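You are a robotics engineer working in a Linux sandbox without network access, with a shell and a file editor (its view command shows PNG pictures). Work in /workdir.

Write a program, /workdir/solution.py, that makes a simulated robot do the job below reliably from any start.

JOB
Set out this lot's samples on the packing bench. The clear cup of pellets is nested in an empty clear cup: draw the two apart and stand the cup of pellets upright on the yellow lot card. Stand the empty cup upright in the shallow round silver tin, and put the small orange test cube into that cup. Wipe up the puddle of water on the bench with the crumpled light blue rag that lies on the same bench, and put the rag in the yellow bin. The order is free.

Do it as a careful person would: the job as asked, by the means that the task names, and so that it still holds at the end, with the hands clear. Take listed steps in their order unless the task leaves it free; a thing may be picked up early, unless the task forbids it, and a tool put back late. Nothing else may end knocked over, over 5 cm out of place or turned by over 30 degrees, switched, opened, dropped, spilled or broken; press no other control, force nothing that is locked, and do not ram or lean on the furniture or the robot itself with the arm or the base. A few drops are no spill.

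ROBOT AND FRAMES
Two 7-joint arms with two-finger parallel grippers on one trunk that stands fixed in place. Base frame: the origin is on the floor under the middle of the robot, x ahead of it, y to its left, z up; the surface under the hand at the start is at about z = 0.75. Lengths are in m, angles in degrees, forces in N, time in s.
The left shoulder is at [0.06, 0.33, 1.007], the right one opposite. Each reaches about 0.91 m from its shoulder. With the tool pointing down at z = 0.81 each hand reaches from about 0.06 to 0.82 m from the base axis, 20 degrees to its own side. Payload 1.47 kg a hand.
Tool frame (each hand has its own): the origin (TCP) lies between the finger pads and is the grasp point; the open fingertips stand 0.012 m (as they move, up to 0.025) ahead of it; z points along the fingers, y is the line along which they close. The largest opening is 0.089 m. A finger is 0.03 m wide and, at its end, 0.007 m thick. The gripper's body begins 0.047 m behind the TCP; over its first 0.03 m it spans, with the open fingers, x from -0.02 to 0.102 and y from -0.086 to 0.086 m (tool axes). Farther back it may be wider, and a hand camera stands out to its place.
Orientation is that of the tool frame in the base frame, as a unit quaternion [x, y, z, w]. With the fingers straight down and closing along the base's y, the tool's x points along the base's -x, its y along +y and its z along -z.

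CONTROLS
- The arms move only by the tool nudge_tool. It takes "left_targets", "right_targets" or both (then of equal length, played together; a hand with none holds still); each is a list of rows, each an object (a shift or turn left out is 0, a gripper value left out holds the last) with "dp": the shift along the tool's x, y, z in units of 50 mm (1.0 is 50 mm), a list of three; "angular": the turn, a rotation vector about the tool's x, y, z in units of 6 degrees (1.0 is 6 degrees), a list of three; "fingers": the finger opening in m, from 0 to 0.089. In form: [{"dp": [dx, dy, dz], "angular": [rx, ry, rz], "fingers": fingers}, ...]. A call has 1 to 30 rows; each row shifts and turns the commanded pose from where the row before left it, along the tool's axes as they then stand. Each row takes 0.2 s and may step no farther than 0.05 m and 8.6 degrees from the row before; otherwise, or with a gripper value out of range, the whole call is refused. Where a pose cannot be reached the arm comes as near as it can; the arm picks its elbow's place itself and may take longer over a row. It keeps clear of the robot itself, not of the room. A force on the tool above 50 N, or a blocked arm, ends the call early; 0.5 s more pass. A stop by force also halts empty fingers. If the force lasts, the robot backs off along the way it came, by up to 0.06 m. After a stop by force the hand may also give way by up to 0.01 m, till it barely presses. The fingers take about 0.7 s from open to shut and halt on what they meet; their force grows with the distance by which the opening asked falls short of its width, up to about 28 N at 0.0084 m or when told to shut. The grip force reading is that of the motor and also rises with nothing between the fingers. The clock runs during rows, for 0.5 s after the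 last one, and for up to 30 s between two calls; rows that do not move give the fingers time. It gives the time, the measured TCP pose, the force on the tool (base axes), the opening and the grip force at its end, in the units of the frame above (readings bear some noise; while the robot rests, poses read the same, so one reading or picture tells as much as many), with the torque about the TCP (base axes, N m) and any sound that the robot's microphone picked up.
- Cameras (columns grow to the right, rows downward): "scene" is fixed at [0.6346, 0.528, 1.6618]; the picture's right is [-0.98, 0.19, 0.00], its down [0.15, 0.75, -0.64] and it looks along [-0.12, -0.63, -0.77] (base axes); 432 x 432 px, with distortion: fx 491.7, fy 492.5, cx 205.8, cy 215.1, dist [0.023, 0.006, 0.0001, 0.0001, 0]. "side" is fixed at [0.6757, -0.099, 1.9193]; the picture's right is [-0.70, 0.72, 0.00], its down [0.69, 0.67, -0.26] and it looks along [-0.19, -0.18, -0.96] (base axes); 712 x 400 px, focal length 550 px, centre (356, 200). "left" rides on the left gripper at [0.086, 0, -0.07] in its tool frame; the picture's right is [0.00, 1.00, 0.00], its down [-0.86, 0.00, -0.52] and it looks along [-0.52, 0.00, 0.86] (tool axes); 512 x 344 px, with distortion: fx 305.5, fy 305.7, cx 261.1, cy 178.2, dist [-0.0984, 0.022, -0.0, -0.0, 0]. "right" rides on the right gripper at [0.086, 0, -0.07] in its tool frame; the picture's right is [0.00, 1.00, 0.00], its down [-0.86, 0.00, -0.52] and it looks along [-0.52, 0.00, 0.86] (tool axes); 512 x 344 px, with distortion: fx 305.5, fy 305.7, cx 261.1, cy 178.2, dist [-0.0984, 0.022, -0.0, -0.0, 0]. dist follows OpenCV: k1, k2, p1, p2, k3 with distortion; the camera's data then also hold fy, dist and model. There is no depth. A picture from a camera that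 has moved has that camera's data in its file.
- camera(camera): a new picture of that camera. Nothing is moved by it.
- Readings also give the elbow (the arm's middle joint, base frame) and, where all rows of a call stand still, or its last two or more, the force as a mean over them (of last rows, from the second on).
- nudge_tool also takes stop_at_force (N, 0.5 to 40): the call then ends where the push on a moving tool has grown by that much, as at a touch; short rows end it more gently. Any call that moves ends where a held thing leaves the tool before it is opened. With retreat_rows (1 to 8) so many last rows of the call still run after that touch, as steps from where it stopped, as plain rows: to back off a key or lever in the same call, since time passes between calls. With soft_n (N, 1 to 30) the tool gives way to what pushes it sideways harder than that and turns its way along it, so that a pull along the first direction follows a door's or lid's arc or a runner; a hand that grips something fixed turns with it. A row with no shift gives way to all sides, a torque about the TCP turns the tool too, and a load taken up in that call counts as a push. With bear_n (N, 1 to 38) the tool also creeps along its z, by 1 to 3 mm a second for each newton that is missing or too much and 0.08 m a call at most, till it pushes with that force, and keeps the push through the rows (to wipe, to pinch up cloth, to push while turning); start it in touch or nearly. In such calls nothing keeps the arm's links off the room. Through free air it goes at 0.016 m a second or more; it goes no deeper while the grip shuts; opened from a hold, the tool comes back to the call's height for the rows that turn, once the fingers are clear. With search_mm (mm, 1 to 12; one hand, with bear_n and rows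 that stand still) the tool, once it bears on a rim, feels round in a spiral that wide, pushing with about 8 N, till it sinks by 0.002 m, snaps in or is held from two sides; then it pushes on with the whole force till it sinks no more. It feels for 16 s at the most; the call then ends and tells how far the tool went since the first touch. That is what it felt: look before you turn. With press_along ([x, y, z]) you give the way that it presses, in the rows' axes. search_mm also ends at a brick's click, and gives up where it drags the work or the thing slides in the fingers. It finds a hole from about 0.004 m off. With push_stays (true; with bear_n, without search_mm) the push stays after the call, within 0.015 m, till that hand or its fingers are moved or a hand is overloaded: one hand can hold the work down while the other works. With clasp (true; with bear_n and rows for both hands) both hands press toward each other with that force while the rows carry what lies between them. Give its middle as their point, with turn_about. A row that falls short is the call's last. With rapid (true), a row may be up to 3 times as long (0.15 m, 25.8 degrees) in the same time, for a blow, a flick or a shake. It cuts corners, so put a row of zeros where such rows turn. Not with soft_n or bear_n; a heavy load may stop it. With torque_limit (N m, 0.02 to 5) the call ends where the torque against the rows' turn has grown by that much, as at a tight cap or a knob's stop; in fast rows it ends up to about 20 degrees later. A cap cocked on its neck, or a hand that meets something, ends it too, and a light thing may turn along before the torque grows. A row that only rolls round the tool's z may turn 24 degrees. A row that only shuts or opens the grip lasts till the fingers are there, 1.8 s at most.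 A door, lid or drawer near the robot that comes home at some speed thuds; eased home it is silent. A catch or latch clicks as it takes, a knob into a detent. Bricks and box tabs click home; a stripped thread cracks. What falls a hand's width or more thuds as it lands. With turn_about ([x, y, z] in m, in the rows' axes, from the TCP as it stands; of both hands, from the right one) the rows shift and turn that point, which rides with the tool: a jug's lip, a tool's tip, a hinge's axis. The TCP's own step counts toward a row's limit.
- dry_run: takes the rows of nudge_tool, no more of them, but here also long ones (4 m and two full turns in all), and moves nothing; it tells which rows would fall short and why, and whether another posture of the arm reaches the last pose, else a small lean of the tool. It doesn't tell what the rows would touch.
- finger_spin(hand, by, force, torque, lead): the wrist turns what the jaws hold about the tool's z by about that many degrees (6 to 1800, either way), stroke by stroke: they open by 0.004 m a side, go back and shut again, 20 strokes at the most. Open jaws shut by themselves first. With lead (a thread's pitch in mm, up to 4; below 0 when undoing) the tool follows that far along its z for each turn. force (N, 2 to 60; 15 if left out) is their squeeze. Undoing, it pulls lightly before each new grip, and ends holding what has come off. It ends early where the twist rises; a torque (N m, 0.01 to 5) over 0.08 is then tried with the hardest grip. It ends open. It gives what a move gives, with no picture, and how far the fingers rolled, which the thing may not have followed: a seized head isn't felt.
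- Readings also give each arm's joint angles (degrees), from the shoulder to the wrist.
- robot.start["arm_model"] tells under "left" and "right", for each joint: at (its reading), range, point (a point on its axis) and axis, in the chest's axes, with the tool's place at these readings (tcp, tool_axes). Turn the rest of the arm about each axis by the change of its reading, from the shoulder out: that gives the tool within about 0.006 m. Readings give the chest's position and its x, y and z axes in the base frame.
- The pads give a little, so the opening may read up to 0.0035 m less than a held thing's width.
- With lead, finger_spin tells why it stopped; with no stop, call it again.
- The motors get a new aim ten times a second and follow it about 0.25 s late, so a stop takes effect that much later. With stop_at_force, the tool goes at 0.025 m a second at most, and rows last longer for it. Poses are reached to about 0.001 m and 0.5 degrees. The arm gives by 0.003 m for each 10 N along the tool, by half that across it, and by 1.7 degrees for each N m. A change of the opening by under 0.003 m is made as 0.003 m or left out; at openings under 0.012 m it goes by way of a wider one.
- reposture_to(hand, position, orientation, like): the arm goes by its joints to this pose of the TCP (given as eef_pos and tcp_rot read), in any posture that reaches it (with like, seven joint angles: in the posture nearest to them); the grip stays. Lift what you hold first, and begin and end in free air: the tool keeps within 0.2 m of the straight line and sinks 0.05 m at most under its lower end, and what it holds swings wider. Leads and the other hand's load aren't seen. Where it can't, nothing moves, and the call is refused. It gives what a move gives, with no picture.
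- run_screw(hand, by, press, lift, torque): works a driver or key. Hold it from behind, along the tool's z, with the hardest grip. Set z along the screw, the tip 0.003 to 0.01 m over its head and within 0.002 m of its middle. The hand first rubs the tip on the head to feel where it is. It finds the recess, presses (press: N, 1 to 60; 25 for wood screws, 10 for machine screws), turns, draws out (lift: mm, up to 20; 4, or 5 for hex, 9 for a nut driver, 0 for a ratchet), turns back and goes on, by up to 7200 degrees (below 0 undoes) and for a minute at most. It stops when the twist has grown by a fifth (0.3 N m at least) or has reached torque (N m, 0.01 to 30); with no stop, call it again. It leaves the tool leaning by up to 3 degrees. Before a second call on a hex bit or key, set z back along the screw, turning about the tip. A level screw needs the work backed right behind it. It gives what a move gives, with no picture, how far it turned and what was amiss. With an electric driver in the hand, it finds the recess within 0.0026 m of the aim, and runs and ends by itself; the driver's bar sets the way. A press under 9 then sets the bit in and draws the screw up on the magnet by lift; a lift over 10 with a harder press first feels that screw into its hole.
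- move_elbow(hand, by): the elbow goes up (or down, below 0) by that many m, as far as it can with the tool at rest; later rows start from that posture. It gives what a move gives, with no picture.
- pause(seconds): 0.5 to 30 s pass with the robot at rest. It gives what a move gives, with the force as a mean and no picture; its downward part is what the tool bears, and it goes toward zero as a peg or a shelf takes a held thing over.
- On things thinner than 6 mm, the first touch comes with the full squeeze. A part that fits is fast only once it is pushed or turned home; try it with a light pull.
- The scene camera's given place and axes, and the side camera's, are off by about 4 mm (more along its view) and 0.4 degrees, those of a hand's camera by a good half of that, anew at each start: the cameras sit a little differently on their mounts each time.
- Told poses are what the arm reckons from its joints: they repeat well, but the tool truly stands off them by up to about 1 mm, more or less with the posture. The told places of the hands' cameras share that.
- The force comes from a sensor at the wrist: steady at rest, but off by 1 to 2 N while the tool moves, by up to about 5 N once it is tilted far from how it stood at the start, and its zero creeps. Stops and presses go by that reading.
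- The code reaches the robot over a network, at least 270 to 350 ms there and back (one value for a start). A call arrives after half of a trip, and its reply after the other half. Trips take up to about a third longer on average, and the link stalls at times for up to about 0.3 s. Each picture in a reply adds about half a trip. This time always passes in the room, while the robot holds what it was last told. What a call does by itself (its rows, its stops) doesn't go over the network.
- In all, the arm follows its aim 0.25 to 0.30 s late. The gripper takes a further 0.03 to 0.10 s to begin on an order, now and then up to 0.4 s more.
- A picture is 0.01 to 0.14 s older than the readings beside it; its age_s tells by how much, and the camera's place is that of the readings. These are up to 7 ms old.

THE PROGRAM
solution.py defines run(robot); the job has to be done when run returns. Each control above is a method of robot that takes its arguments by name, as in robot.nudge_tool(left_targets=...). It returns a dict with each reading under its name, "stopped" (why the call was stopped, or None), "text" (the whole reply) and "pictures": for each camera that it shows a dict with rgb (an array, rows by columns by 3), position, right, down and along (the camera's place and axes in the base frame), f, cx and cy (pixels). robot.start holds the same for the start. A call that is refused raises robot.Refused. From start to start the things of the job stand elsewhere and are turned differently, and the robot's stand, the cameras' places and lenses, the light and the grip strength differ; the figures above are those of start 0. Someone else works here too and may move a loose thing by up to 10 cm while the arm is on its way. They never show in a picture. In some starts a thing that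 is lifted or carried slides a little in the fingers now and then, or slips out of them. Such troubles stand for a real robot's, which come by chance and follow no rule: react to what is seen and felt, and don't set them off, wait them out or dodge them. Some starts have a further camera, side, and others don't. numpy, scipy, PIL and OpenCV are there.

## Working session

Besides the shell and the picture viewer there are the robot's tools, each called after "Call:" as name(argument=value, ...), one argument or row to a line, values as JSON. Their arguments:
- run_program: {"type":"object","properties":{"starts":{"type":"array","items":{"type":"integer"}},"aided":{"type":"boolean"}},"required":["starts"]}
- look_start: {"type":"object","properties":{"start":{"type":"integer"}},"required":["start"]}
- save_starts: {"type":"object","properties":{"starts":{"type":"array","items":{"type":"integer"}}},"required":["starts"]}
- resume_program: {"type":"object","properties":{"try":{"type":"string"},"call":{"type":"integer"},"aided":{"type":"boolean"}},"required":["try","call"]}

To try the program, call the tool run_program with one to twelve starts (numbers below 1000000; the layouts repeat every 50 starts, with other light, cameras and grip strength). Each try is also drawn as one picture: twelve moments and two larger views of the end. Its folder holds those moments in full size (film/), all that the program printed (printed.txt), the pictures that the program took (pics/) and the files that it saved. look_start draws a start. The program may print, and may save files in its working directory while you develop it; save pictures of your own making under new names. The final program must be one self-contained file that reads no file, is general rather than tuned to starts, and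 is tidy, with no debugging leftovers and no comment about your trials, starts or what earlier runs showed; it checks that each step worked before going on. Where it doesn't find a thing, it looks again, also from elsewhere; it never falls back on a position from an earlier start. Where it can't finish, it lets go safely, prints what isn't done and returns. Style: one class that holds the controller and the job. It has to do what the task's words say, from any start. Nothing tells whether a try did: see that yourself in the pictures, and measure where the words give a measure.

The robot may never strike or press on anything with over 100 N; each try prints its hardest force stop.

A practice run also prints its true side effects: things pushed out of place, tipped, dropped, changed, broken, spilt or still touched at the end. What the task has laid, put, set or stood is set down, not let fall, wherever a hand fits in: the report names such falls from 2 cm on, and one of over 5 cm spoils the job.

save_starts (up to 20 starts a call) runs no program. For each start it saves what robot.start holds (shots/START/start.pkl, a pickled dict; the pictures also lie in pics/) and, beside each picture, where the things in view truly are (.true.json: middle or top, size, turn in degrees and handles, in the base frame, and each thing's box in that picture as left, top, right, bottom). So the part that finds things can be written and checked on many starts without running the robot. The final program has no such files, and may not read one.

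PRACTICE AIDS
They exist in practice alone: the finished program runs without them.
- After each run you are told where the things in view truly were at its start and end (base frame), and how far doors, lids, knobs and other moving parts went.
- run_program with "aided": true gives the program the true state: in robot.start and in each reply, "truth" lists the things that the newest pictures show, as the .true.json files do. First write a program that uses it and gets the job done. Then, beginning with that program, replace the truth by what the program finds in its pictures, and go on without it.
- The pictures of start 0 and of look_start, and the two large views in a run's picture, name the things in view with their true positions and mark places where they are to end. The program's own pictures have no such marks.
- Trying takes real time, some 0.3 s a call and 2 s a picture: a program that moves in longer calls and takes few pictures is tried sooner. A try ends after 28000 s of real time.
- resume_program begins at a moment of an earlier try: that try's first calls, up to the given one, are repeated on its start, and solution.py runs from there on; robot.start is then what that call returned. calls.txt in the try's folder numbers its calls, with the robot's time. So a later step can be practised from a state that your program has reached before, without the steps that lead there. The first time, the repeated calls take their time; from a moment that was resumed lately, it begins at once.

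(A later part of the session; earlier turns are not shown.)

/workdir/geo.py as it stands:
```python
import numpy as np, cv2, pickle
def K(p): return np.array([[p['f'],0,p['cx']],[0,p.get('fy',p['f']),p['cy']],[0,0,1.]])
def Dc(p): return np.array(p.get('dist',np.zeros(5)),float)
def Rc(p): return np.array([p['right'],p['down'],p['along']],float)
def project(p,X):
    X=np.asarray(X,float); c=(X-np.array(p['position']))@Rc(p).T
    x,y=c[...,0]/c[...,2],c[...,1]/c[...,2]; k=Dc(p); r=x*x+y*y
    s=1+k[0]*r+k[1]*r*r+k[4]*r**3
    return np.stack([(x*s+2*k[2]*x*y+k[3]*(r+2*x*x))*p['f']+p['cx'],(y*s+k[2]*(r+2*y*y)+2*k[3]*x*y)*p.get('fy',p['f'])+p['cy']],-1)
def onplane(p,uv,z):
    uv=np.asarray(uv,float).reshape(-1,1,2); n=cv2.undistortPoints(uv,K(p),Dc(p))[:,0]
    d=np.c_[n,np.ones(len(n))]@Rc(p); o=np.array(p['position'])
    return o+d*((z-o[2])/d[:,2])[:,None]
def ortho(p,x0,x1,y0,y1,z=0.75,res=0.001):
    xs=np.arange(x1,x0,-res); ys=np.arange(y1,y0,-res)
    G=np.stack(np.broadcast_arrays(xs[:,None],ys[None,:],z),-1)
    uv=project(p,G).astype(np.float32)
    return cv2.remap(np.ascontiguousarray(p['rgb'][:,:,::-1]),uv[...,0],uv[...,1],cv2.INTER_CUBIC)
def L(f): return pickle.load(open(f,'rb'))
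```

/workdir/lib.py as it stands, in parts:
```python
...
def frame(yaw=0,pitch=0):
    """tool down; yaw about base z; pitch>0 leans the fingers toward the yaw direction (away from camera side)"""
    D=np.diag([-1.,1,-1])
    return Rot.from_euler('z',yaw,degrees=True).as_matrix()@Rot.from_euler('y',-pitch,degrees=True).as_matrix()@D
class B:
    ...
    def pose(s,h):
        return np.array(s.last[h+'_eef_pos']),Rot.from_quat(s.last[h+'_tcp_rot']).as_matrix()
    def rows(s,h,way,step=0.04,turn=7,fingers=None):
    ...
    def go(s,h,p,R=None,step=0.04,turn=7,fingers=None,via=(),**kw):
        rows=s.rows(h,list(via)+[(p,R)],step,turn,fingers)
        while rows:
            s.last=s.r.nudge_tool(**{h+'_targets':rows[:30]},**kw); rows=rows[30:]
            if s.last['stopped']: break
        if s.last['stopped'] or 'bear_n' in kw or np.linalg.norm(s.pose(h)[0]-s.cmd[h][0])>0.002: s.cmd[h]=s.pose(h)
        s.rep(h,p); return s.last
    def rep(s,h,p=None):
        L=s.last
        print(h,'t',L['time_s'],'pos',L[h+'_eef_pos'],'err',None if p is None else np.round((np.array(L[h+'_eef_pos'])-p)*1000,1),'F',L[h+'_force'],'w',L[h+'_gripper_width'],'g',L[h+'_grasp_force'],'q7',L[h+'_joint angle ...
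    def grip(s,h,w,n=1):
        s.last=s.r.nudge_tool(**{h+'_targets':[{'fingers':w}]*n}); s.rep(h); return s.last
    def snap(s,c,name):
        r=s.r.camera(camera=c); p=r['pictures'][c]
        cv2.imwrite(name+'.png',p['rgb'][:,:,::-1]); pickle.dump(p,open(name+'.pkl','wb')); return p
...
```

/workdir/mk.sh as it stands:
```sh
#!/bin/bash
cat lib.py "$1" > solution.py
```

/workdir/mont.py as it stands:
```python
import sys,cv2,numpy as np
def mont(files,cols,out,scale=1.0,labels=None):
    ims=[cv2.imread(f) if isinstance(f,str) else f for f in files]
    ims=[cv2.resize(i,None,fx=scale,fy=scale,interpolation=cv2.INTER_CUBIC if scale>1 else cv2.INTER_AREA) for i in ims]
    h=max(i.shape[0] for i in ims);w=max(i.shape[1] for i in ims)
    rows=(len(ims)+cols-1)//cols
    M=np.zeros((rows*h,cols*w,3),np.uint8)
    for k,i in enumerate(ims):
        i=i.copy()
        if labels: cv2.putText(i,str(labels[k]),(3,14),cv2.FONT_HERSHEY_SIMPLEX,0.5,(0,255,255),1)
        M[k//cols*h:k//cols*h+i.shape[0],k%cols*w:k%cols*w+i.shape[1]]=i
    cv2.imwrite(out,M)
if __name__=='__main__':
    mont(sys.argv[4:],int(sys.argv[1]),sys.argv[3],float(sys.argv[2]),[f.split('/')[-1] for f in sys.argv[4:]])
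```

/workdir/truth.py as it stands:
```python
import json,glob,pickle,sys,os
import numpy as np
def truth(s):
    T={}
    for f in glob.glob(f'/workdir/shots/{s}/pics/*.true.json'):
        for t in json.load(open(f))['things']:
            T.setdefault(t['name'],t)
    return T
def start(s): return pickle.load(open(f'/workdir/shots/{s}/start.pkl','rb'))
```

Call:
run_program(
  starts=[1],
  aided=true,
)

```text
start 1: the program ran to its end; ended at 77 s after 43 calls; force stops 0; side effects: spare cup is still touched; picture: runs/009_start1/film.png
truly, at the start (base frame, m): sample cup middle [0.4, -0.08, 0.799], turned -90.0 degrees; lot card middle [0.323, 0.179, 0.75], turned -6.0 degrees; weighing cup middle [0.4, -0.08, 0.79], turned -90.0 degrees; empty sample tin middle [0.277, 0.311, 0.761], turned 3.0 degrees; orange test cube middle [0.264, 0.019, 0.76], turned -29.0 degrees; bench rag middle [0.748, -0.479, 0.759], its own corners [[0.711, -0.428, 0.751], [0.692, -0.504, 0.751], [0.793, -0.516, 0.751], [0.804, -0.476, 0.752]], 33% lying open; parts bin middle [0.345, -0.201, 0.787], turned -176.0 degrees; bagged spool middle [0.61, 0.04, 0.781], turned -70.0 degrees; desiccant sachet middle [0.55, -0.2, 0.753]; desiccant sachet middle [0.55, -0.13, 0.753]
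truly, at the end (base frame, m): sample cup middle [0.322, 0.178, 0.796], turned -90.0 degrees; lot card middle [0.323, 0.179, 0.75], turned -6.0 degrees; weighing cup middle [0.277, 0.311, 0.794], turned -93.0 degrees; empty sample tin middle [0.277, 0.311, 0.761], turned 3.0 degrees; orange test cube middle [0.32, -0.044, 0.76], turned -29.0 degrees; bench rag middle [0.748, -0.479, 0.759], its own corners [[0.711, -0.428, 0.751], [0.692, -0.504, 0.751], [0.793, -0.516, 0.751], [0.804, -0.476, 0.752]], 33% lying open; parts bin middle [0.345, -0.201, 0.787], turned -176.0 degrees; desiccant carton middle [0.45, -0.655, 0.842], turned -93.0 degrees; mailer box middle [0.625, 0.33, 0.783], turned -90.0 degrees; mailer box middle [0.775, -0.701, 1.113], turned -90.0 degrees; mailer box middle [0.775, -0.712, 1.047], turned -90.0 degrees; mailer box middle [0.775, -0.697, 1.179], turned -90.0 degrees; desiccant sachet middle [0.55, -0.2, 0.753]; mailer box middle [0.775, -0.718, 0.981], turned -90.0 degrees; bagged spool middle [0.61, 0.04, 0.781], turned -70.0 degrees; mailer box middle [0.775, -0.728, 0.915], turned -90.0 degrees

left t 25.2 pos [0.3226, 0.1797, 0.92] err [-0.4  0.7  0. ] F [0.3, 0.1, -0.1] w 0.0887 g 0.0 q7 -142.5 stop 
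   sample cup ([0.322, 0.178, 0.796], 0, -90.0)
left t 28.8 pos [0.4006, -0.0783, 0.9216] err [0.6 1.7 1.6] F [0.2, -0.1, -0.1] w 0.0887 g 0.0 q7 -130.8 stop 
left t 32.3 pos [0.3999, -0.0799, 0.8247] err [-0.1  0.1 -0.3] F [0.4, 0.2, -0.1] w 0.0887 g 0.1 q7 -131.9 stop 
left t 33.8 pos [0.3999, -0.0799, 0.8247] err None F [0.5, 0.1, 0.0] w 0.0801 g 0.1 q7 -131.9 stop 
left t 35.1 pos [0.3999, -0.08, 0.8251] err None F [0.2, 0.2, 0.9] w 0.0789 g 3.4 q7 -131.9 stop 
left t 36.6 pos [0.4004, -0.0799, 0.8257] err None F [0.0, 0.1, 2.6] w 0.0775 g 10.3 q7 -131.8 stop 
left t 38.0 pos [0.4006, -0.0801, 0.826] err None F [0.5, 0.3, 2.8] w 0.0768 g 15.0 q7 -131.8 stop 
left t 40.5 pos [0.3998, -0.0798, 0.9394] err [-0.2  0.2 -0.6] F [0.1, 0.3, -0.2] w 0.0768 g 14.2 q7 -130.5 stop 
left t 45.6 pos [0.274, 0.3102, 0.9386] err [-3.  -0.8 -1.4] F [0.1, 0.1, -0.2] w 0.0763 g 14.0 q7 -154.3 stop 
left t 48.2 pos [0.2774, 0.3104, 0.834] err [ 0.4 -0.6 -1. ] F [0.1, 0.1, -0.1] w 0.0763 g 14.2 q7 -153.9 stop 
left t 50.1 pos [0.2781, 0.3107, 0.8295] err [ 1.1 -0.3 14.5] F [0.2, 0.0, 0.3] w 0.0763 g 14.4 q7 -153.8 stop stopped in row 5 (left hand): the force on the tool changed by as much
   weighing cup ([0.277, 0.311, 0.794], 0, -93.0)
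left t 52.1 pos [0.2782, 0.3107, 0.8295] err None F [0.1, 0.1, 0.1] w 0.0884 g 0.1 q7 -153.9 stop 
left t 54.0 pos [0.2766, 0.3112, 0.9196] err [-0.4  0.2 -0.4] F [0.2, 0.0, -0.2] w 0.0884 g 0.1 q7 -154.3 stop 
left t 57.4 pos [0.2637, 0.019, 0.9206] err [-0.3  0.   0.6] F [0.3, -0.1, 0.3] w 0.0399 g 0.1 q7 -66.3 stop 
left t 59.7 pos [0.2629, 0.0187, 0.7876] err [-1.1 -0.3  0.6] F [0.0, 0.0, 0.0] w 0.0399 g 0.1 q7 -61.5 stop 
left t 62.1 pos [0.2632, 0.0189, 0.7876] err None F [0.1, 0.1, -0.2] w 0.0121 g 0.1 q7 -61.5 stop 
left t 64.3 pos [0.2636, 0.0197, 0.9211] err [-0.4  0.7  1.1] F [0.2, 0.0, 0.1] w 0.0121 g 0.1 q7 -66.6 stop 
left t 67.8 pos [0.2769, 0.3111, 0.9205] err [-0.1  0.1  0.5] F [0.4, 0.1, 0.1] w 0.0121 g 0.1 q7 -154.4 stop 
left t 70.0 pos [0.2767, 0.3105, 0.8502] err [-0.3 -0.5  0.2] F [0.5, -0.2, 0.3] w 0.0121 g 0.0 q7 -154.1 stop 
left t 74.5 pos [0.2778, 0.3108, 0.8035] err [ 0.8 -0.2 18.5] F [-1.1, 0.2, 3.1] w 0.0121 g 0.1 q7 -153.5 stop stopped in row 18 (left hand): the force on the tool changed by as muc
   orange test cube ([0.32, -0.044, 0.76], 0, -29.0)
   weighing cup ([0.277, 0.311, 0.794], 0, -93.0)
```

```bash
cd /workdir/runs/009_start1; head -14 printed.txt; python3 ../../mont.py 3 1.0 ../../v/a.png a?.png
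```

```text
right t 2.4 pos [0.4504, -0.4703, 1.05] err [ 0.4 -0.3  0. ] F [0.0, 0.3, 0.5] w 0.0887 g 0.0 q7 -166.6 stop 
left t 5.4 pos [0.4005, -0.0802, 0.9211] err [ 0.5 -0.2  1.1] F [0.2, 0.0, 0.0] w 0.0887 g 0.1 q7 -130.7 stop 
left t 7.1 pos [0.4004, -0.0797, 0.8521] err [0.4 0.3 0.6] F [-0.1, 0.0, 0.2] w 0.0887 g 0.1 q7 -131.0 stop 
left t 9.5 pos [0.4004, -0.0798, 0.8533] err None F [-0.1, 0.2, 2.8] w 0.0653 g 23.4 q7 -130.9 stop 
left t 12.8 pos [0.4003, -0.0803, 0.9449] err [ 0.3 -0.3 -0.1] F [0.3, 0.0, -0.6] w 0.0653 g 23.0 q7 -130.2 stop 
left t 17.0 pos [0.3226, 0.1786, 0.945] err [-0.4 -0.4 -0. ] F [0.2, -0.2, -1.0] w 0.0653 g 22.9 q7 -142.4 stop 
left t 19.4 pos [0.3231, 0.1783, 0.8556] err [ 0.1 -0.7 -0.4] F [-0.3, -0.1, -0.9] w 0.0653 g 22.1 q7 -142.8 stop 
left t 21.3 pos [0.323, 0.178, 0.8504] err [ 0.  -1.  10.4] F [0.2, 0.0, 0.1] w 0.0653 g 23.1 q7 -142.8 stop stopped in row 5 (left hand): the force on the tool changed by as much
   sample cup ([0.322, 0.178, 0.796], 0, -90.0)
left t 23.5 pos [0.3231, 0.178, 0.8504] err None F [0.1, 0.1, 0.3] w 0.0887 g 0.0 q7 -142.8 stop 
left t 25.2 pos [0.3226, 0.1797, 0.92] err [-0.4  0.7  0. ] F [0.3, 0.1, -0.1] w 0.0887 g 0.0 q7 -142.5 stop 
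   sample cup ([0.322, 0.178, 0.796], 0, -90.0)
left t 28.8 pos [0.4006, -0.0783, 0.9216] err [0.6 1.7 1.6] F [0.2, -0.1, -0.1] w 0.0887 g 0.0 q7 -130.8 stop 
left t 32.3 pos [0.3999, -0.0799, 0.8247] err [-0.1  0.1 -0.3] F [0.4, 0.2, -0.1] w 0.0887 g 0.1 q7 -131.9 stop 
```

View /workdir/v/a.png

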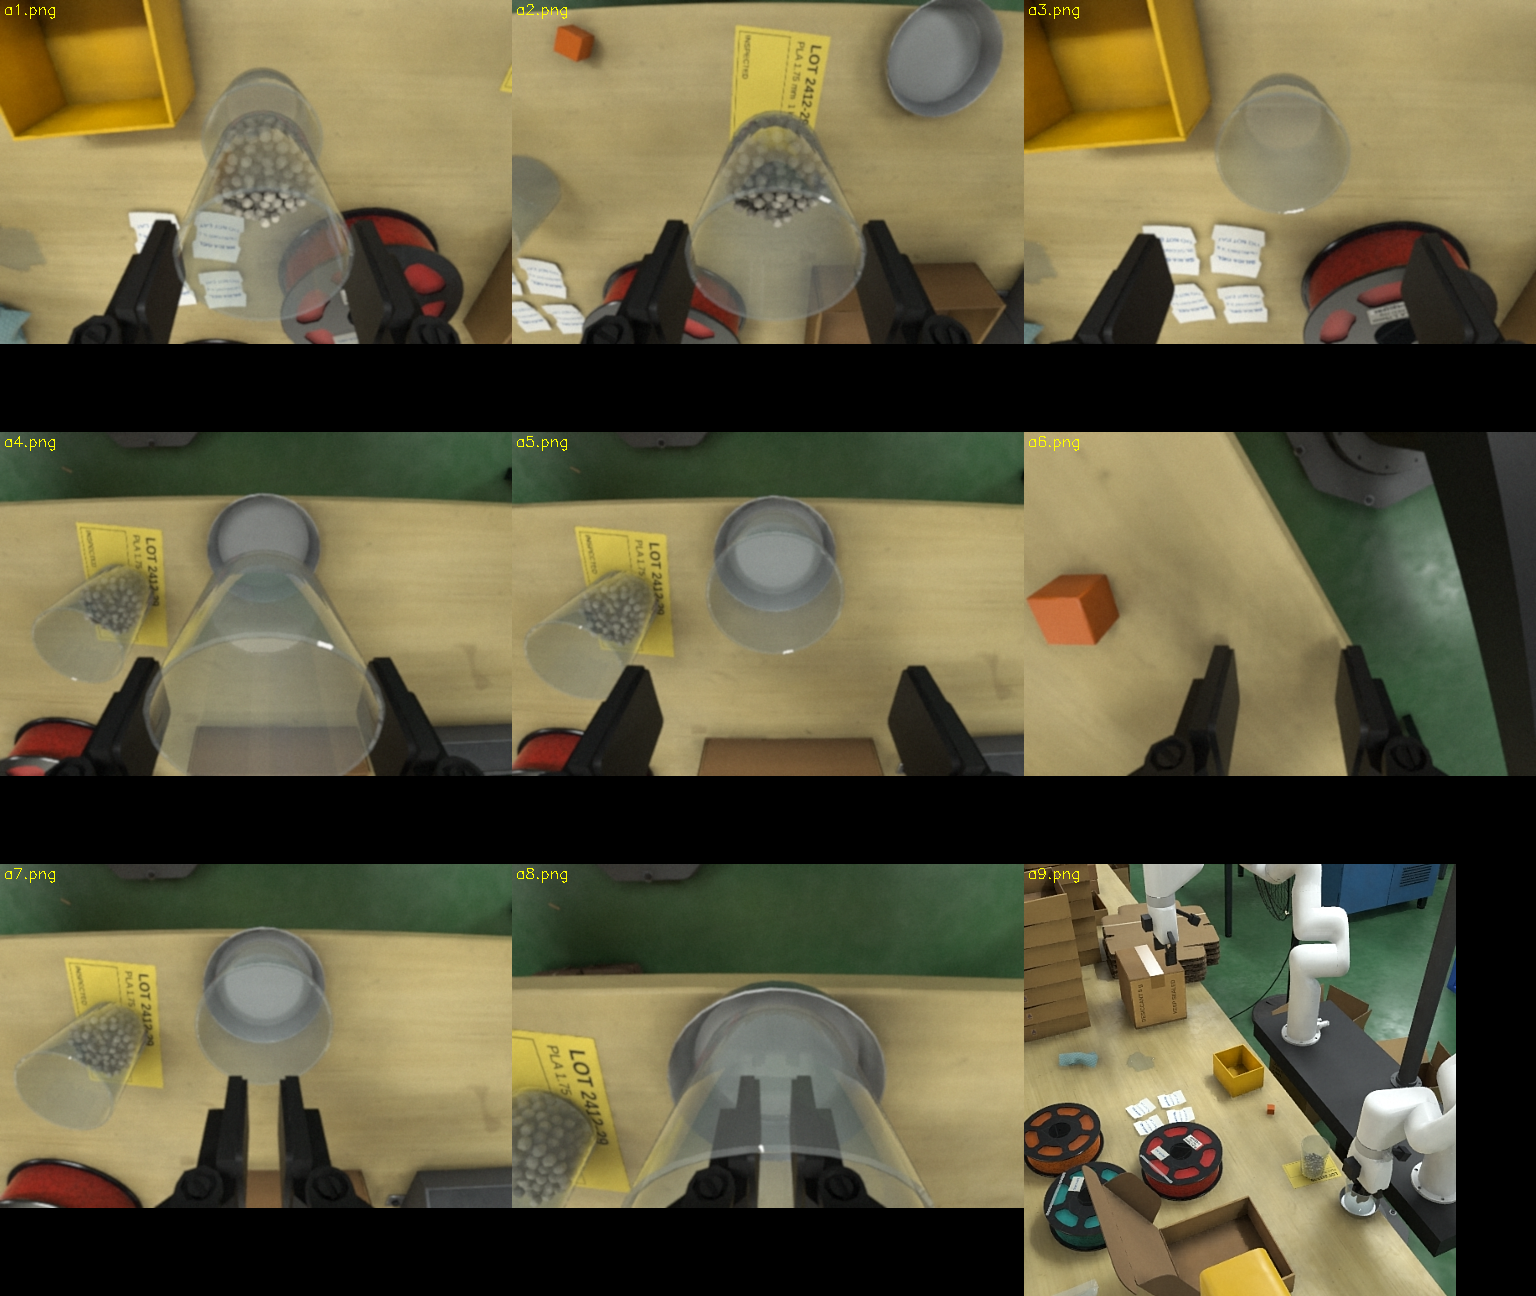

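```bash
cd /workdir; cat > stats.py <<'E'
from geo import *
from truth import *
import collections
S=collections.defaultdict(list)
for s in range(60):
    T=truth(s); d=start(s); c=np.array(T['sample cup']['centre'])*[1,1,0]
    for cam in ('left','right'):
        p=d['pictures'][cam]; f=np.log(cv2.GaussianBlur(p['rgb'].astype(np.float32),(0,0),1.0)+4)
        F=np.dstack([f[...,1],f[...,0]-f[...,1],f[...,2]-f[...,1]])
        m=(F[...,1]>0)&(F[...,1]<0.25)&(F[...,2]<-0.15)&(F[...,2]>-0.7)&(F[...,0]>np.log(70))
        b=np.median(F[m],0); S['bench abs'].append(b); F=F-b
        def add(n,X):
            u,v=project(p,X)
            if 5<u<507 and 5<v<225: S[n].append(F[int(v),int(u)])
        add('cube top',np.array(T['orange test cube']['centre'])+[0,0,0.01])
        k=T['lot card']; a=np.radians(k['yaw']); 
        for sg in (-1,1): add('card',np.array(k['centre'])+sg*0.02*np.array([-np.sin(a),np.cos(a),0])+0.045*np.array([np.cos(a),np.sin(a),0]))
        add('tin',np.array(T['empty sample tin']['centre']))
        for dx in ([0.03,0,0.03],[-0.03,0,0.03],[0,0.03,0.03],[0,-0.03,0.03],[0,0,-0.03]): add('bin',np.array(T['parts bin']['centre'])+dx)
        add('rag',np.array(T['bench rag']['centre'])+[-0.02,0.01,0])
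        add('puddle',c+[0.17,-0.325,0.75])
        add('near puddle',c+[0.17,-0.24,0.75])
        add('near puddle2',c+[0.17,-0.41,0.75])
        add('cup',c+[0.015,0,0.844])
        add('pellets',c+[0,0,0.785])
        add('carton',c+[0.05,-0.475,0.85])
        add('mailer',c+[0.12,0.41,0.78])
        add('sachet',c+[0.135,-0.05,0.756])
for n,v in S.items():
    v=np.array(v); print(n.ljust(13),len(v),'  '.join('%s[%s]'%(nm,' '.join('%.2f'%x for x in np.percentile(v[:,i],[2,10,50,90,98]))) for i,nm in enumerate('LRB')))
E
python3 stats.py; python3 -c "
from truth import *
for s in range(8):
    p=start(s)['pictures']
    print([(c,p[c]['f'],p[c]['cx'],p[c]['cy'],p[c]['rgb'].shape,list(map(float,p[c].get('dist',[])))[:2],p[c].get('model')) for c in ('left','right')])
print({start(s)['pictures'][c].get('model') for s in range(60) for c in ('left','right','scene','side')})
"
```

```text
bench abs     120 L[4.82 4.93 5.03 5.17 5.28]  R[0.05 0.07 0.10 0.14 0.16]  B[-0.40 -0.38 -0.35 -0.30 -0.29]
cube top      46 L[-0.57 -0.48 -0.40 -0.34 -0.33]  R[0.37 0.55 0.58 0.60 0.62]  B[-0.80 -0.76 -0.65 -0.49 -0.40]
card          147 L[0.05 0.20 0.25 0.30 0.34]  R[-0.09 -0.02 -0.00 0.01 0.01]  B[-0.49 -0.47 -0.46 -0.43 -0.20]
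tin           35 L[-0.25 -0.23 -0.17 -0.10 -0.01]  R[-0.13 -0.12 -0.12 -0.11 -0.09]  B[0.32 0.32 0.34 0.35 0.36]
bin           392 L[-1.17 -0.75 -0.26 0.00 0.06]  R[0.15 0.16 0.19 0.31 0.35]  B[-2.91 -2.48 -1.25 -0.89 -0.79]
puddle        72 L[-0.27 -0.23 -0.16 -0.09 -0.06]  R[-0.05 -0.05 -0.04 -0.03 -0.02]  B[0.04 0.05 0.07 0.09 0.10]
near puddle   110 L[-0.08 -0.07 -0.01 0.05 0.10]  R[-0.01 -0.01 0.00 0.01 0.02]  B[-0.05 -0.04 -0.01 0.01 0.02]
cup           111 L[-0.20 -0.15 -0.10 -0.05 -0.03]  R[-0.12 -0.12 -0.11 -0.10 -0.09]  B[0.20 0.20 0.23 0.26 0.28]
pellets       111 L[-0.88 -0.68 -0.41 -0.22 -0.13]  R[-0.10 -0.09 -0.07 -0.06 -0.05]  B[0.20 0.22 0.25 0.26 0.27]
mailer        60 L[-0.75 -0.71 -0.61 -0.53 -0.44]  R[0.14 0.15 0.16 0.18 0.18]  B[-0.09 -0.08 -0.06 -0.04 -0.02]
sachet        120 L[0.20 0.26 0.34 0.42 0.46]  R[-0.14 -0.13 -0.12 -0.10 -0.09]  B[0.32 0.33 0.35 0.37 0.38]
near puddle2  61 L[-0.21 -0.16 -0.05 0.04 0.07]  R[-0.00 0.00 0.01 0.02 0.03]  B[-0.05 -0.05 -0.03 -0.01 -0.00]
carton        43 L[-0.46 -0.43 -0.39 -0.31 -0.27]  R[0.14 0.15 0.16 0.17 0.17]  B[-0.24 -0.24 -0.23 -0.20 -0.20]
rag           2 L[0.01 0.02 0.07 0.12 0.13]  R[-0.31 -0.31 -0.31 -0.31 -0.31]  B[0.36 0.36 0.36 0.36 0.36]
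[('left', 305.5, 261.1, 178.2, (344, 512, 3), [-0.0984, 0.022], 'radial'), ('right', 305.5, 261.1, 178.2, (344, 512, 3), [-0.0984, 0.022], 'radial')]
[('left', 305.5, 261.1, 178.2, (344, 512, 3), [-0.0984, 0.022], 'radial'), ('right', 305.5, 261.1, 178.2, (344, 512, 3), [-0.0984, 0.022], 'radial')]
[('left', 305.5, 261.1, 178.2, (344, 512, 3), [-0.0984, 0.022], 'radial'), ('right', 305.5, 261.1, 178.2, (344, 512, 3), [-0.0984, 0.022], 'radial')]
[('left', 305.5, 261.1, 178.2, (344, 512, 3), [-0.0984, 0.022], 'radial'), ('right', 305.5, 261.1, 178.2, (344, 512, 3), [-0.0984, 0.022], 'radial')]
[('left', 305.5, 261.1, 178.2, (344, 512, 3), [-0.0984, 0.022], 'radial'), ('right', 305.5, 261.1, 178.2, (344, 512, 3), [-0.0984, 0.022], 'radial')]
[('left', 305.5, 261.1, 178.2, (344, 512, 3), [-0.0984, 0.022], 'radial'), ('right', 305.5, 261.1, 178.2, (344, 512, 3), [-0.0984, 0.022], 'radial')]
[('left', 305.5, 261.1, 178.2, (344, 512, 3), [-0.0984, 0.022], 'radial'), ('right', 305.5, 261.1, 178.2, (344, 512, 3), [-0.0984, 0.022], 'radial')]
[('left', 305.5, 261.1, 178.2, (344, 512, 3), [-0.0984, 0.022], 'radial'), ('right', 305.5, 261.1, 178.2, (344, 512, 3), [-0.0984, 0.022], 'radial')]
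{None, 'radial'}
```

```bash
cd /workdir; python3 -c "
from geo import *
from truth import *
from mont import mont
ims=[]
for s in (0,2,5):
  for c in ('left','right'):
    ims.append(start(s)['pictures'][c]['rgb'][215:344,:,::-1])
mont([np.clip((i/255.)**0.6*255,0,255).astype(np.uint8) for i in ims],2,'v/a.png',1.6)
cam=dict(position=[0.086,0,-0.07],right=[0,1,0],down=[-0.8552,0,-0.5183],along=[-0.5183,0,0.8552],f=305.5,fy=305.7,cx=261.1,cy=178.2,dist=[-0.0984,0.022,0,0,0])
for X in ([0.015,-0.0444,0.012],[-0.015,-0.0444,0.012],[0.015,-0.0514,0.012],[-0.015,-0.0514,0.012],[-0.015,-0.0444,-0.025],[0.015,-0.0444,-0.025]): print(X,project(cam,X))
"
```

```text
[0.015, -0.0444, 0.012] [136.64513941 229.30084921]
[-0.015, -0.0444, 0.012] [153.01535039 285.07556979]
[0.015, -0.0514, 0.012] [117.78400113 229.03124897]
[-0.015, -0.0514, 0.012] [136.46784806 284.65458445]
[-0.015, -0.0444, -0.025] [120.65231318 377.7779904 ]
[0.015, -0.0444, -0.025] [ 90.06465635 322.34805463]
```

View /workdir/v/a.png

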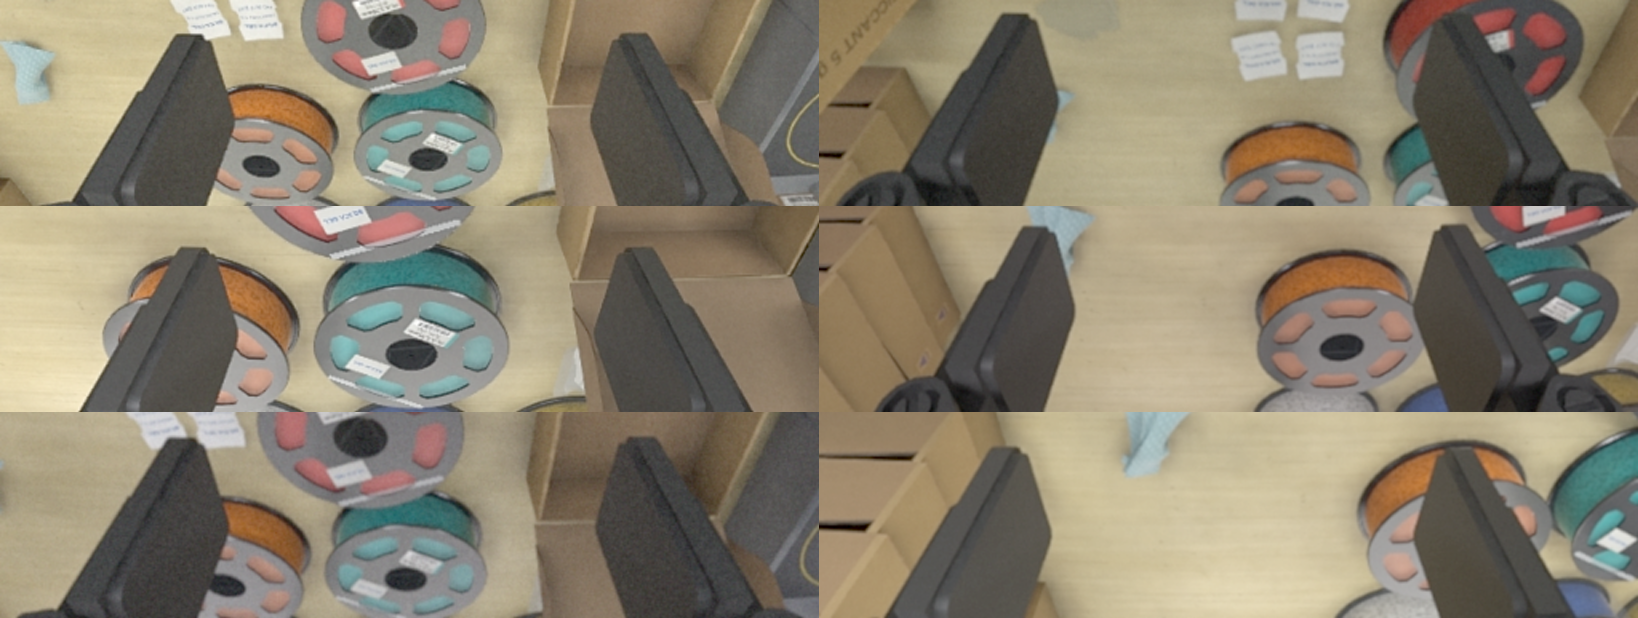

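```bash
cd /workdir; cat > fing.py <<'E'
from geo import *
from truth import *
from scipy.ndimage import map_coordinates
from scipy.optimize import minimize
from scipy.spatial.transform import Rotation as Rot
def toolcam(d,h):
    p=dict(d['pictures'][h]); R=Rot.from_quat(d[h+'_tcp_rot']).as_matrix(); t=np.array(d[h+'_eef_pos'])
    p['position']=R.T@(p['position']-t)
    for k in ('right','down','along'): p[k]=R.T@p[k]
    return p
def edges(w,a=0.015,tip=0.012,th=0.007,off=0.0):
    P=[];N=[]
    for s in (-1,1):
        y=w/2+off
        C=np.array([[a,y+th,tip-0.013],[a,y+th,tip],[a,y,tip],[-a,y,tip],[-a,y,tip-0.02]])*[1,s,1]
        NN=np.array([[0,1,0],[0.5,0,0.85],[0,-1,0],[0,-1,0]])*[1,s,1]
        for i,n in enumerate(NN):
            for t in np.linspace(0.2,0.8,6): P.append(C[i]+(C[i+1]-C[i])*t); N.append(n)
    return np.array(P),np.array(N)
def score(p,Lm,P,N,T,d):
    X=P[None]-T[:,None]
    def S(X):
        uv=project(p,X); return map_coordinates(Lm,[uv[...,1],uv[...,0]],order=1,mode='nearest')
    return (S(X+N*d)-S(X-N*d))
def fit(p,Lm,P,N):
    t=np.zeros(3)
    for st,n,d in ((0.0015,6,0.0015),(0.0005,3,0.0007),(0.0002,3,0.0005)):
        g=np.arange(-n,n+1)*st; T=t+np.stack(np.meshgrid(g,g,g),-1).reshape(-1,3)
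        sc=score(p,Lm,P,N,T,d).mean(1); t=T[sc.argmax()]
    return t,sc.max()
if __name__=='__main__':
    D=[]
    for s in range(60):
        d=start(s)
        for h in ('left','right'):
            p=toolcam(d,h); g=cv2.GaussianBlur(p['rgb'].max(2).astype(np.float32),(0,0),0.7)
            D.append((p,np.clip((g-35)/60,0,1),d[h+'_gripper_width']))
    print(D[0][0]['position'],D[5][0]['position'],D[0][0]['along'])
    par=np.array([0.015,0.012,0.007,0.0])
    for it in range(3):
        R=[fit(p,Lm,*edges(w,*par)) for p,Lm,w in D]; T=np.array([r[0] for r in R])
        print(par,'mean',T.mean(0)*1000,'sd',T.std(0)*1000,np.percentile([r[1] for r in R],[0,10,50]))
        T=T-T.mean(0)
        def f(x):
            return -np.mean([score(p,Lm,*edges(w,*(x/1000)),t[None],0.001).mean() for (p,Lm,w),t in zip(D,T)])
        par=minimize(f,par*1000,method='Nelder-Mead',options=dict(xatol=0.03,fatol=1e-4,initial_simplex=par*1000+np.vstack([np.zeros(4),np.eye(4)*0.7]))).x/1000
    print(par)
E
python3 fing.py
```

```text
[ 0.08510143  0.0006298  -0.0696    ] [ 8.66002878e-02 -1.22005756e-05 -6.95002878e-02] [-5.18701563e-01 -2.62598437e-04  8.54900000e-01]
[0.015 0.012 0.007 0.   ] mean [-0.43833333  0.42        1.3475    ] sd [1.68365591 1.50408333 2.4596735 ] [0.35685062 0.55997874 0.66600394]
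[0.01472248 0.01133083 0.00725528 0.00024756] mean [-7.50000000e-03  4.41666667e-01  1.08420217e-17] sd [1.69608188 1.5098887  2.47622024] [0.35553852 0.59100216 0.69069397]
[0.0146767  0.01136236 0.00730112 0.00024042] mean [-0.01166667  0.43916667  0.01      ] sd [1.70030308 1.51367631 2.47353997] [0.35702285 0.59415033 0.6892969 ]
[0.01467334 0.0113528  0.00729609 0.00023507]
```

```bash
cd /workdir; cat > e6.py <<'E'
def run(robot):
    b=B(robot); h='left'
    def dry(p,R):
        keep=dict(b.cmd); rows=b.rows(h,[(p,R)]); b.cmd=keep
        r=robot.dry_run(left_targets=rows[:30]); print(p,{k:v for k,v in r.items() if k not in('truth','pictures')})
    dry([0.3,0.2,0.9],frame(0,0))
    dry([0.2,0.3,0.787],frame(0,0))
    dry([0.25,0.27,0.787],frame(0,0))
    dry([0.25,0.27,0.787],frame(90,0))
    dry([0.9,0.27,0.787],frame(0,0))
    dry([0.4,0.45,0.9],frame(-30,0))
    b.go('left',[0.4,0.1,1.0],frame(0,0),fingers=0.02)
    b.go('right',[0.45,-0.25,1.0],frame(0,0))
    b.go('right',[0.40,-0.12,1.0],frame(-270,0),via=[([0.45,-0.25,1.0],frame(-90,0)),([0.45,-0.25,1.0],frame(-180,0)),([0.45,-0.25,1.0],frame(-270,0))])
    b.go('right',[0.40,-0.13,1.03],frame(-270,45))
    b.snap('right','g1')
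    b.go('left',[0.4,0.1,1.0],frame(90,0))
    b.snap('right','g2')
    b.go('left',[0.4,0.1,1.0],frame(90,0),fingers=0.089)
    b.grip('left',0.089)
    b.snap('right','g3')
E
./mk.sh e6.py
```

```text
(no output)
```

Call:
run_program(
  starts=[1],
)

```text
start 1: the program ran to its end; ended at 26 s after 17 calls; force stops 0; side effects: none; picture: runs/010_start1/film.png
truly, at the start (base frame, m): sample cup middle [0.4, -0.08, 0.799], turned -90.0 degrees; lot card middle [0.323, 0.179, 0.75], turned -6.0 degrees; weighing cup middle [0.4, -0.08, 0.79], turned -90.0 degrees; empty sample tin middle [0.277, 0.311, 0.761], turned 3.0 degrees; orange test cube middle [0.264, 0.019, 0.76], turned -29.0 degrees; bench rag middle [0.748, -0.479, 0.759], its own corners [[0.711, -0.428, 0.751], [0.692, -0.504, 0.751], [0.793, -0.516, 0.751], [0.804, -0.476, 0.752]], 33% lying open; parts bin middle [0.345, -0.201, 0.787], turned -176.0 degrees; bagged spool middle [0.61, 0.04, 0.781], turned -70.0 degrees; desiccant sachet middle [0.55, -0.2, 0.753]; desiccant sachet middle [0.55, -0.13, 0.753]
truly, at the end (base frame, m): sample cup middle [0.4, -0.08, 0.799], turned -90.0 degrees; lot card middle [0.323, 0.179, 0.75], turned -6.0 degrees; weighing cup middle [0.4, -0.08, 0.79], turned -90.0 degrees; empty sample tin middle [0.277, 0.311, 0.761], turned 3.0 degrees; orange test cube middle [0.264, 0.019, 0.76], turned -29.0 degrees; bench rag middle [0.748, -0.479, 0.759], its own corners [[0.711, -0.428, 0.751], [0.692, -0.504, 0.751], [0.793, -0.516, 0.751], [0.804, -0.476, 0.752]], 33% lying open; parts bin middle [0.345, -0.201, 0.787], turned -176.0 degrees; bagged spool middle [0.61, 0.04, 0.781], turned -70.0 degrees; desiccant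 sachet middle [0.55, -0.13, 0.753]; desiccant sachet middle [0.55, -0.2, 0.753]; desiccant sachet middle [0.64, -0.13, 0.753]; desiccant sachet middle [0.64, -0.2, 0.753]; mailer box middle [0.625, 0.33, 0.783], turned -90.0 degrees; mailer box lid middle [0.773, 0.33, 0.918], turned to 115.0 degrees (shut 0.0, open 150.0)
truly, parts that move: mailer box lid turns from 0 (shut) to 150 (open) degrees: 115 at the start, 115 to 115 on the way, 115 at the end
[0.3, 0.2, 0.9] {'stopped': None, 'text': 'every row is in reach', 'every row is in reach': ''}
[0.2, 0.3, 0.787] {'stopped': None, 'text': "left hand would fall short: row 10, 11 (row 10: the arm would meet the robot's body; short by 0.003 m and 0.0 degrees; no clear posture reaches the last pose from here; it does with the tool turned by [-21.0, 21.0, 0.0] degrees about the base axes)", 'left hand would fall short': "row 10, 11 (row 10: the arm would meet the robot's body; short by 0.003 m and 0.0 degrees; no clear posture reaches the last pose from here; it does with the tool turned by [-21.0, 21.0, 0.0] degrees about the base axes)"}
[0.25, 0.27, 0.787] {'stopped': None, 'text': 'every row is in reach', 'every row is in reach': ''}
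[0.25, 0.27, 0.787] {'stopped': None, 'text': 'every row is in reach', 'every row is in reach': ''}
[0.9, 0.27, 0.787] {'stopped': None, 'text': 'left hand would fall short: row 13, 14, 15, 16 (row 13: joint 7 at its end (1 is at the shoulder); short by 0.04 m and 0.0 degrees; no clear posture reaches the last pose from here)', 'left hand would fall short': 'row 13, 14, 15, 16 (row 13: joint 7 at its end (1 is at the shoulder); short by 0.04 m and 0.0 degrees; no clear posture reaches the last pose from here)'}
[0.4, 0.45, 0.9] {'stopped': None, 'text': 'every row is in reach', 'every row is in reach': ''}
left t 3.4 pos [0.4003, 0.1001, 1.0006] err [0.3 0.1 0.6] F [0.0, 0.1, -0.1] w 0.0201 g 0.1 q7 -143.2 stop 
right t 5.3 pos [0.4494, -0.2502, 0.9998] err [-0.6 -0.2 -0.2] F [-0.2, 0.3, 0.1] w 0.0887 g 0.0 q7 -153.8 stop 
right t 15.9 pos [0.3996, -0.1195, 1.0] err [-0.4  0.5  0. ] F [0.0, 0.0, -0.3] w 0.0887 g 0.1 q7 122.1 stop 
right t 18.2 pos [0.3998, -0.1299, 1.0301] err [-0.2  0.1  0.1] F [0.4, 0.1, 0.0] w 0.0887 g 0.0 q7 84.6 stop 
left t 22.2 pos [0.4002, 0.1001, 1.0005] err [0.2 0.1 0.5] F [0.2, -0.1, 0.0] w 0.0201 g 0.1 q7 -55.3 stop 
left t 24.4 pos [0.4002, 0.1001, 1.0005] err [0.2 0.1 0.5] F [0.0, -0.3, -0.1] w 0.0884 g 0.1 q7 -55.2 stop 
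left t 25.4 pos [0.4002, 0.1001, 1.0005] err None F [-0.3, 0.1, 0.0] w 0.0884 g 0.1 q7 -55.2 stop
```

```bash
cd /workdir/runs/010_start1; python3 -c "
import sys; sys.path.insert(0,'/workdir')
from geo import *
from mont import mont
ims=[]
for n in ('g1','g2','g3'):
    p=L(n+'.pkl'); ys=np.arange(0.28,0.54,0.0006); zs=np.arange(1.14,0.96,-0.0006)
    G=np.stack(np.broadcast_arrays(ys[None,:],0.1,zs[:,None]),-1); uv=project(p,G).astype(np.float32)
    o=cv2.remap(np.ascontiguousarray(p['rgb'][:,:,::-1]),uv[...,0],uv[...,1],cv2.INTER_CUBIC)
    o=np.clip((o/255.)**0.6*255,0,255).astype(np.uint8)
    for x in np.arange(0.28,0.54,0.02): cv2.line(o,(int((x-0.28)/0.0006),0),(int((x-0.28)/0.0006),300 if abs(x-0.4)<1e-6 else 8),(0,0,255),1)
    for z in np.arange(1.14,0.96,-0.02): cv2.line(o,(0,int((1.14-z)/0.0006)),(433 if abs(z-1)<1e-6 else 8,int((1.14-z)/0.0006)),(0,0,255),1)
    ims.append(o)
mont(ims,3,'/workdir/v/a.png',1.2)
"
```

```text
(no output)
```

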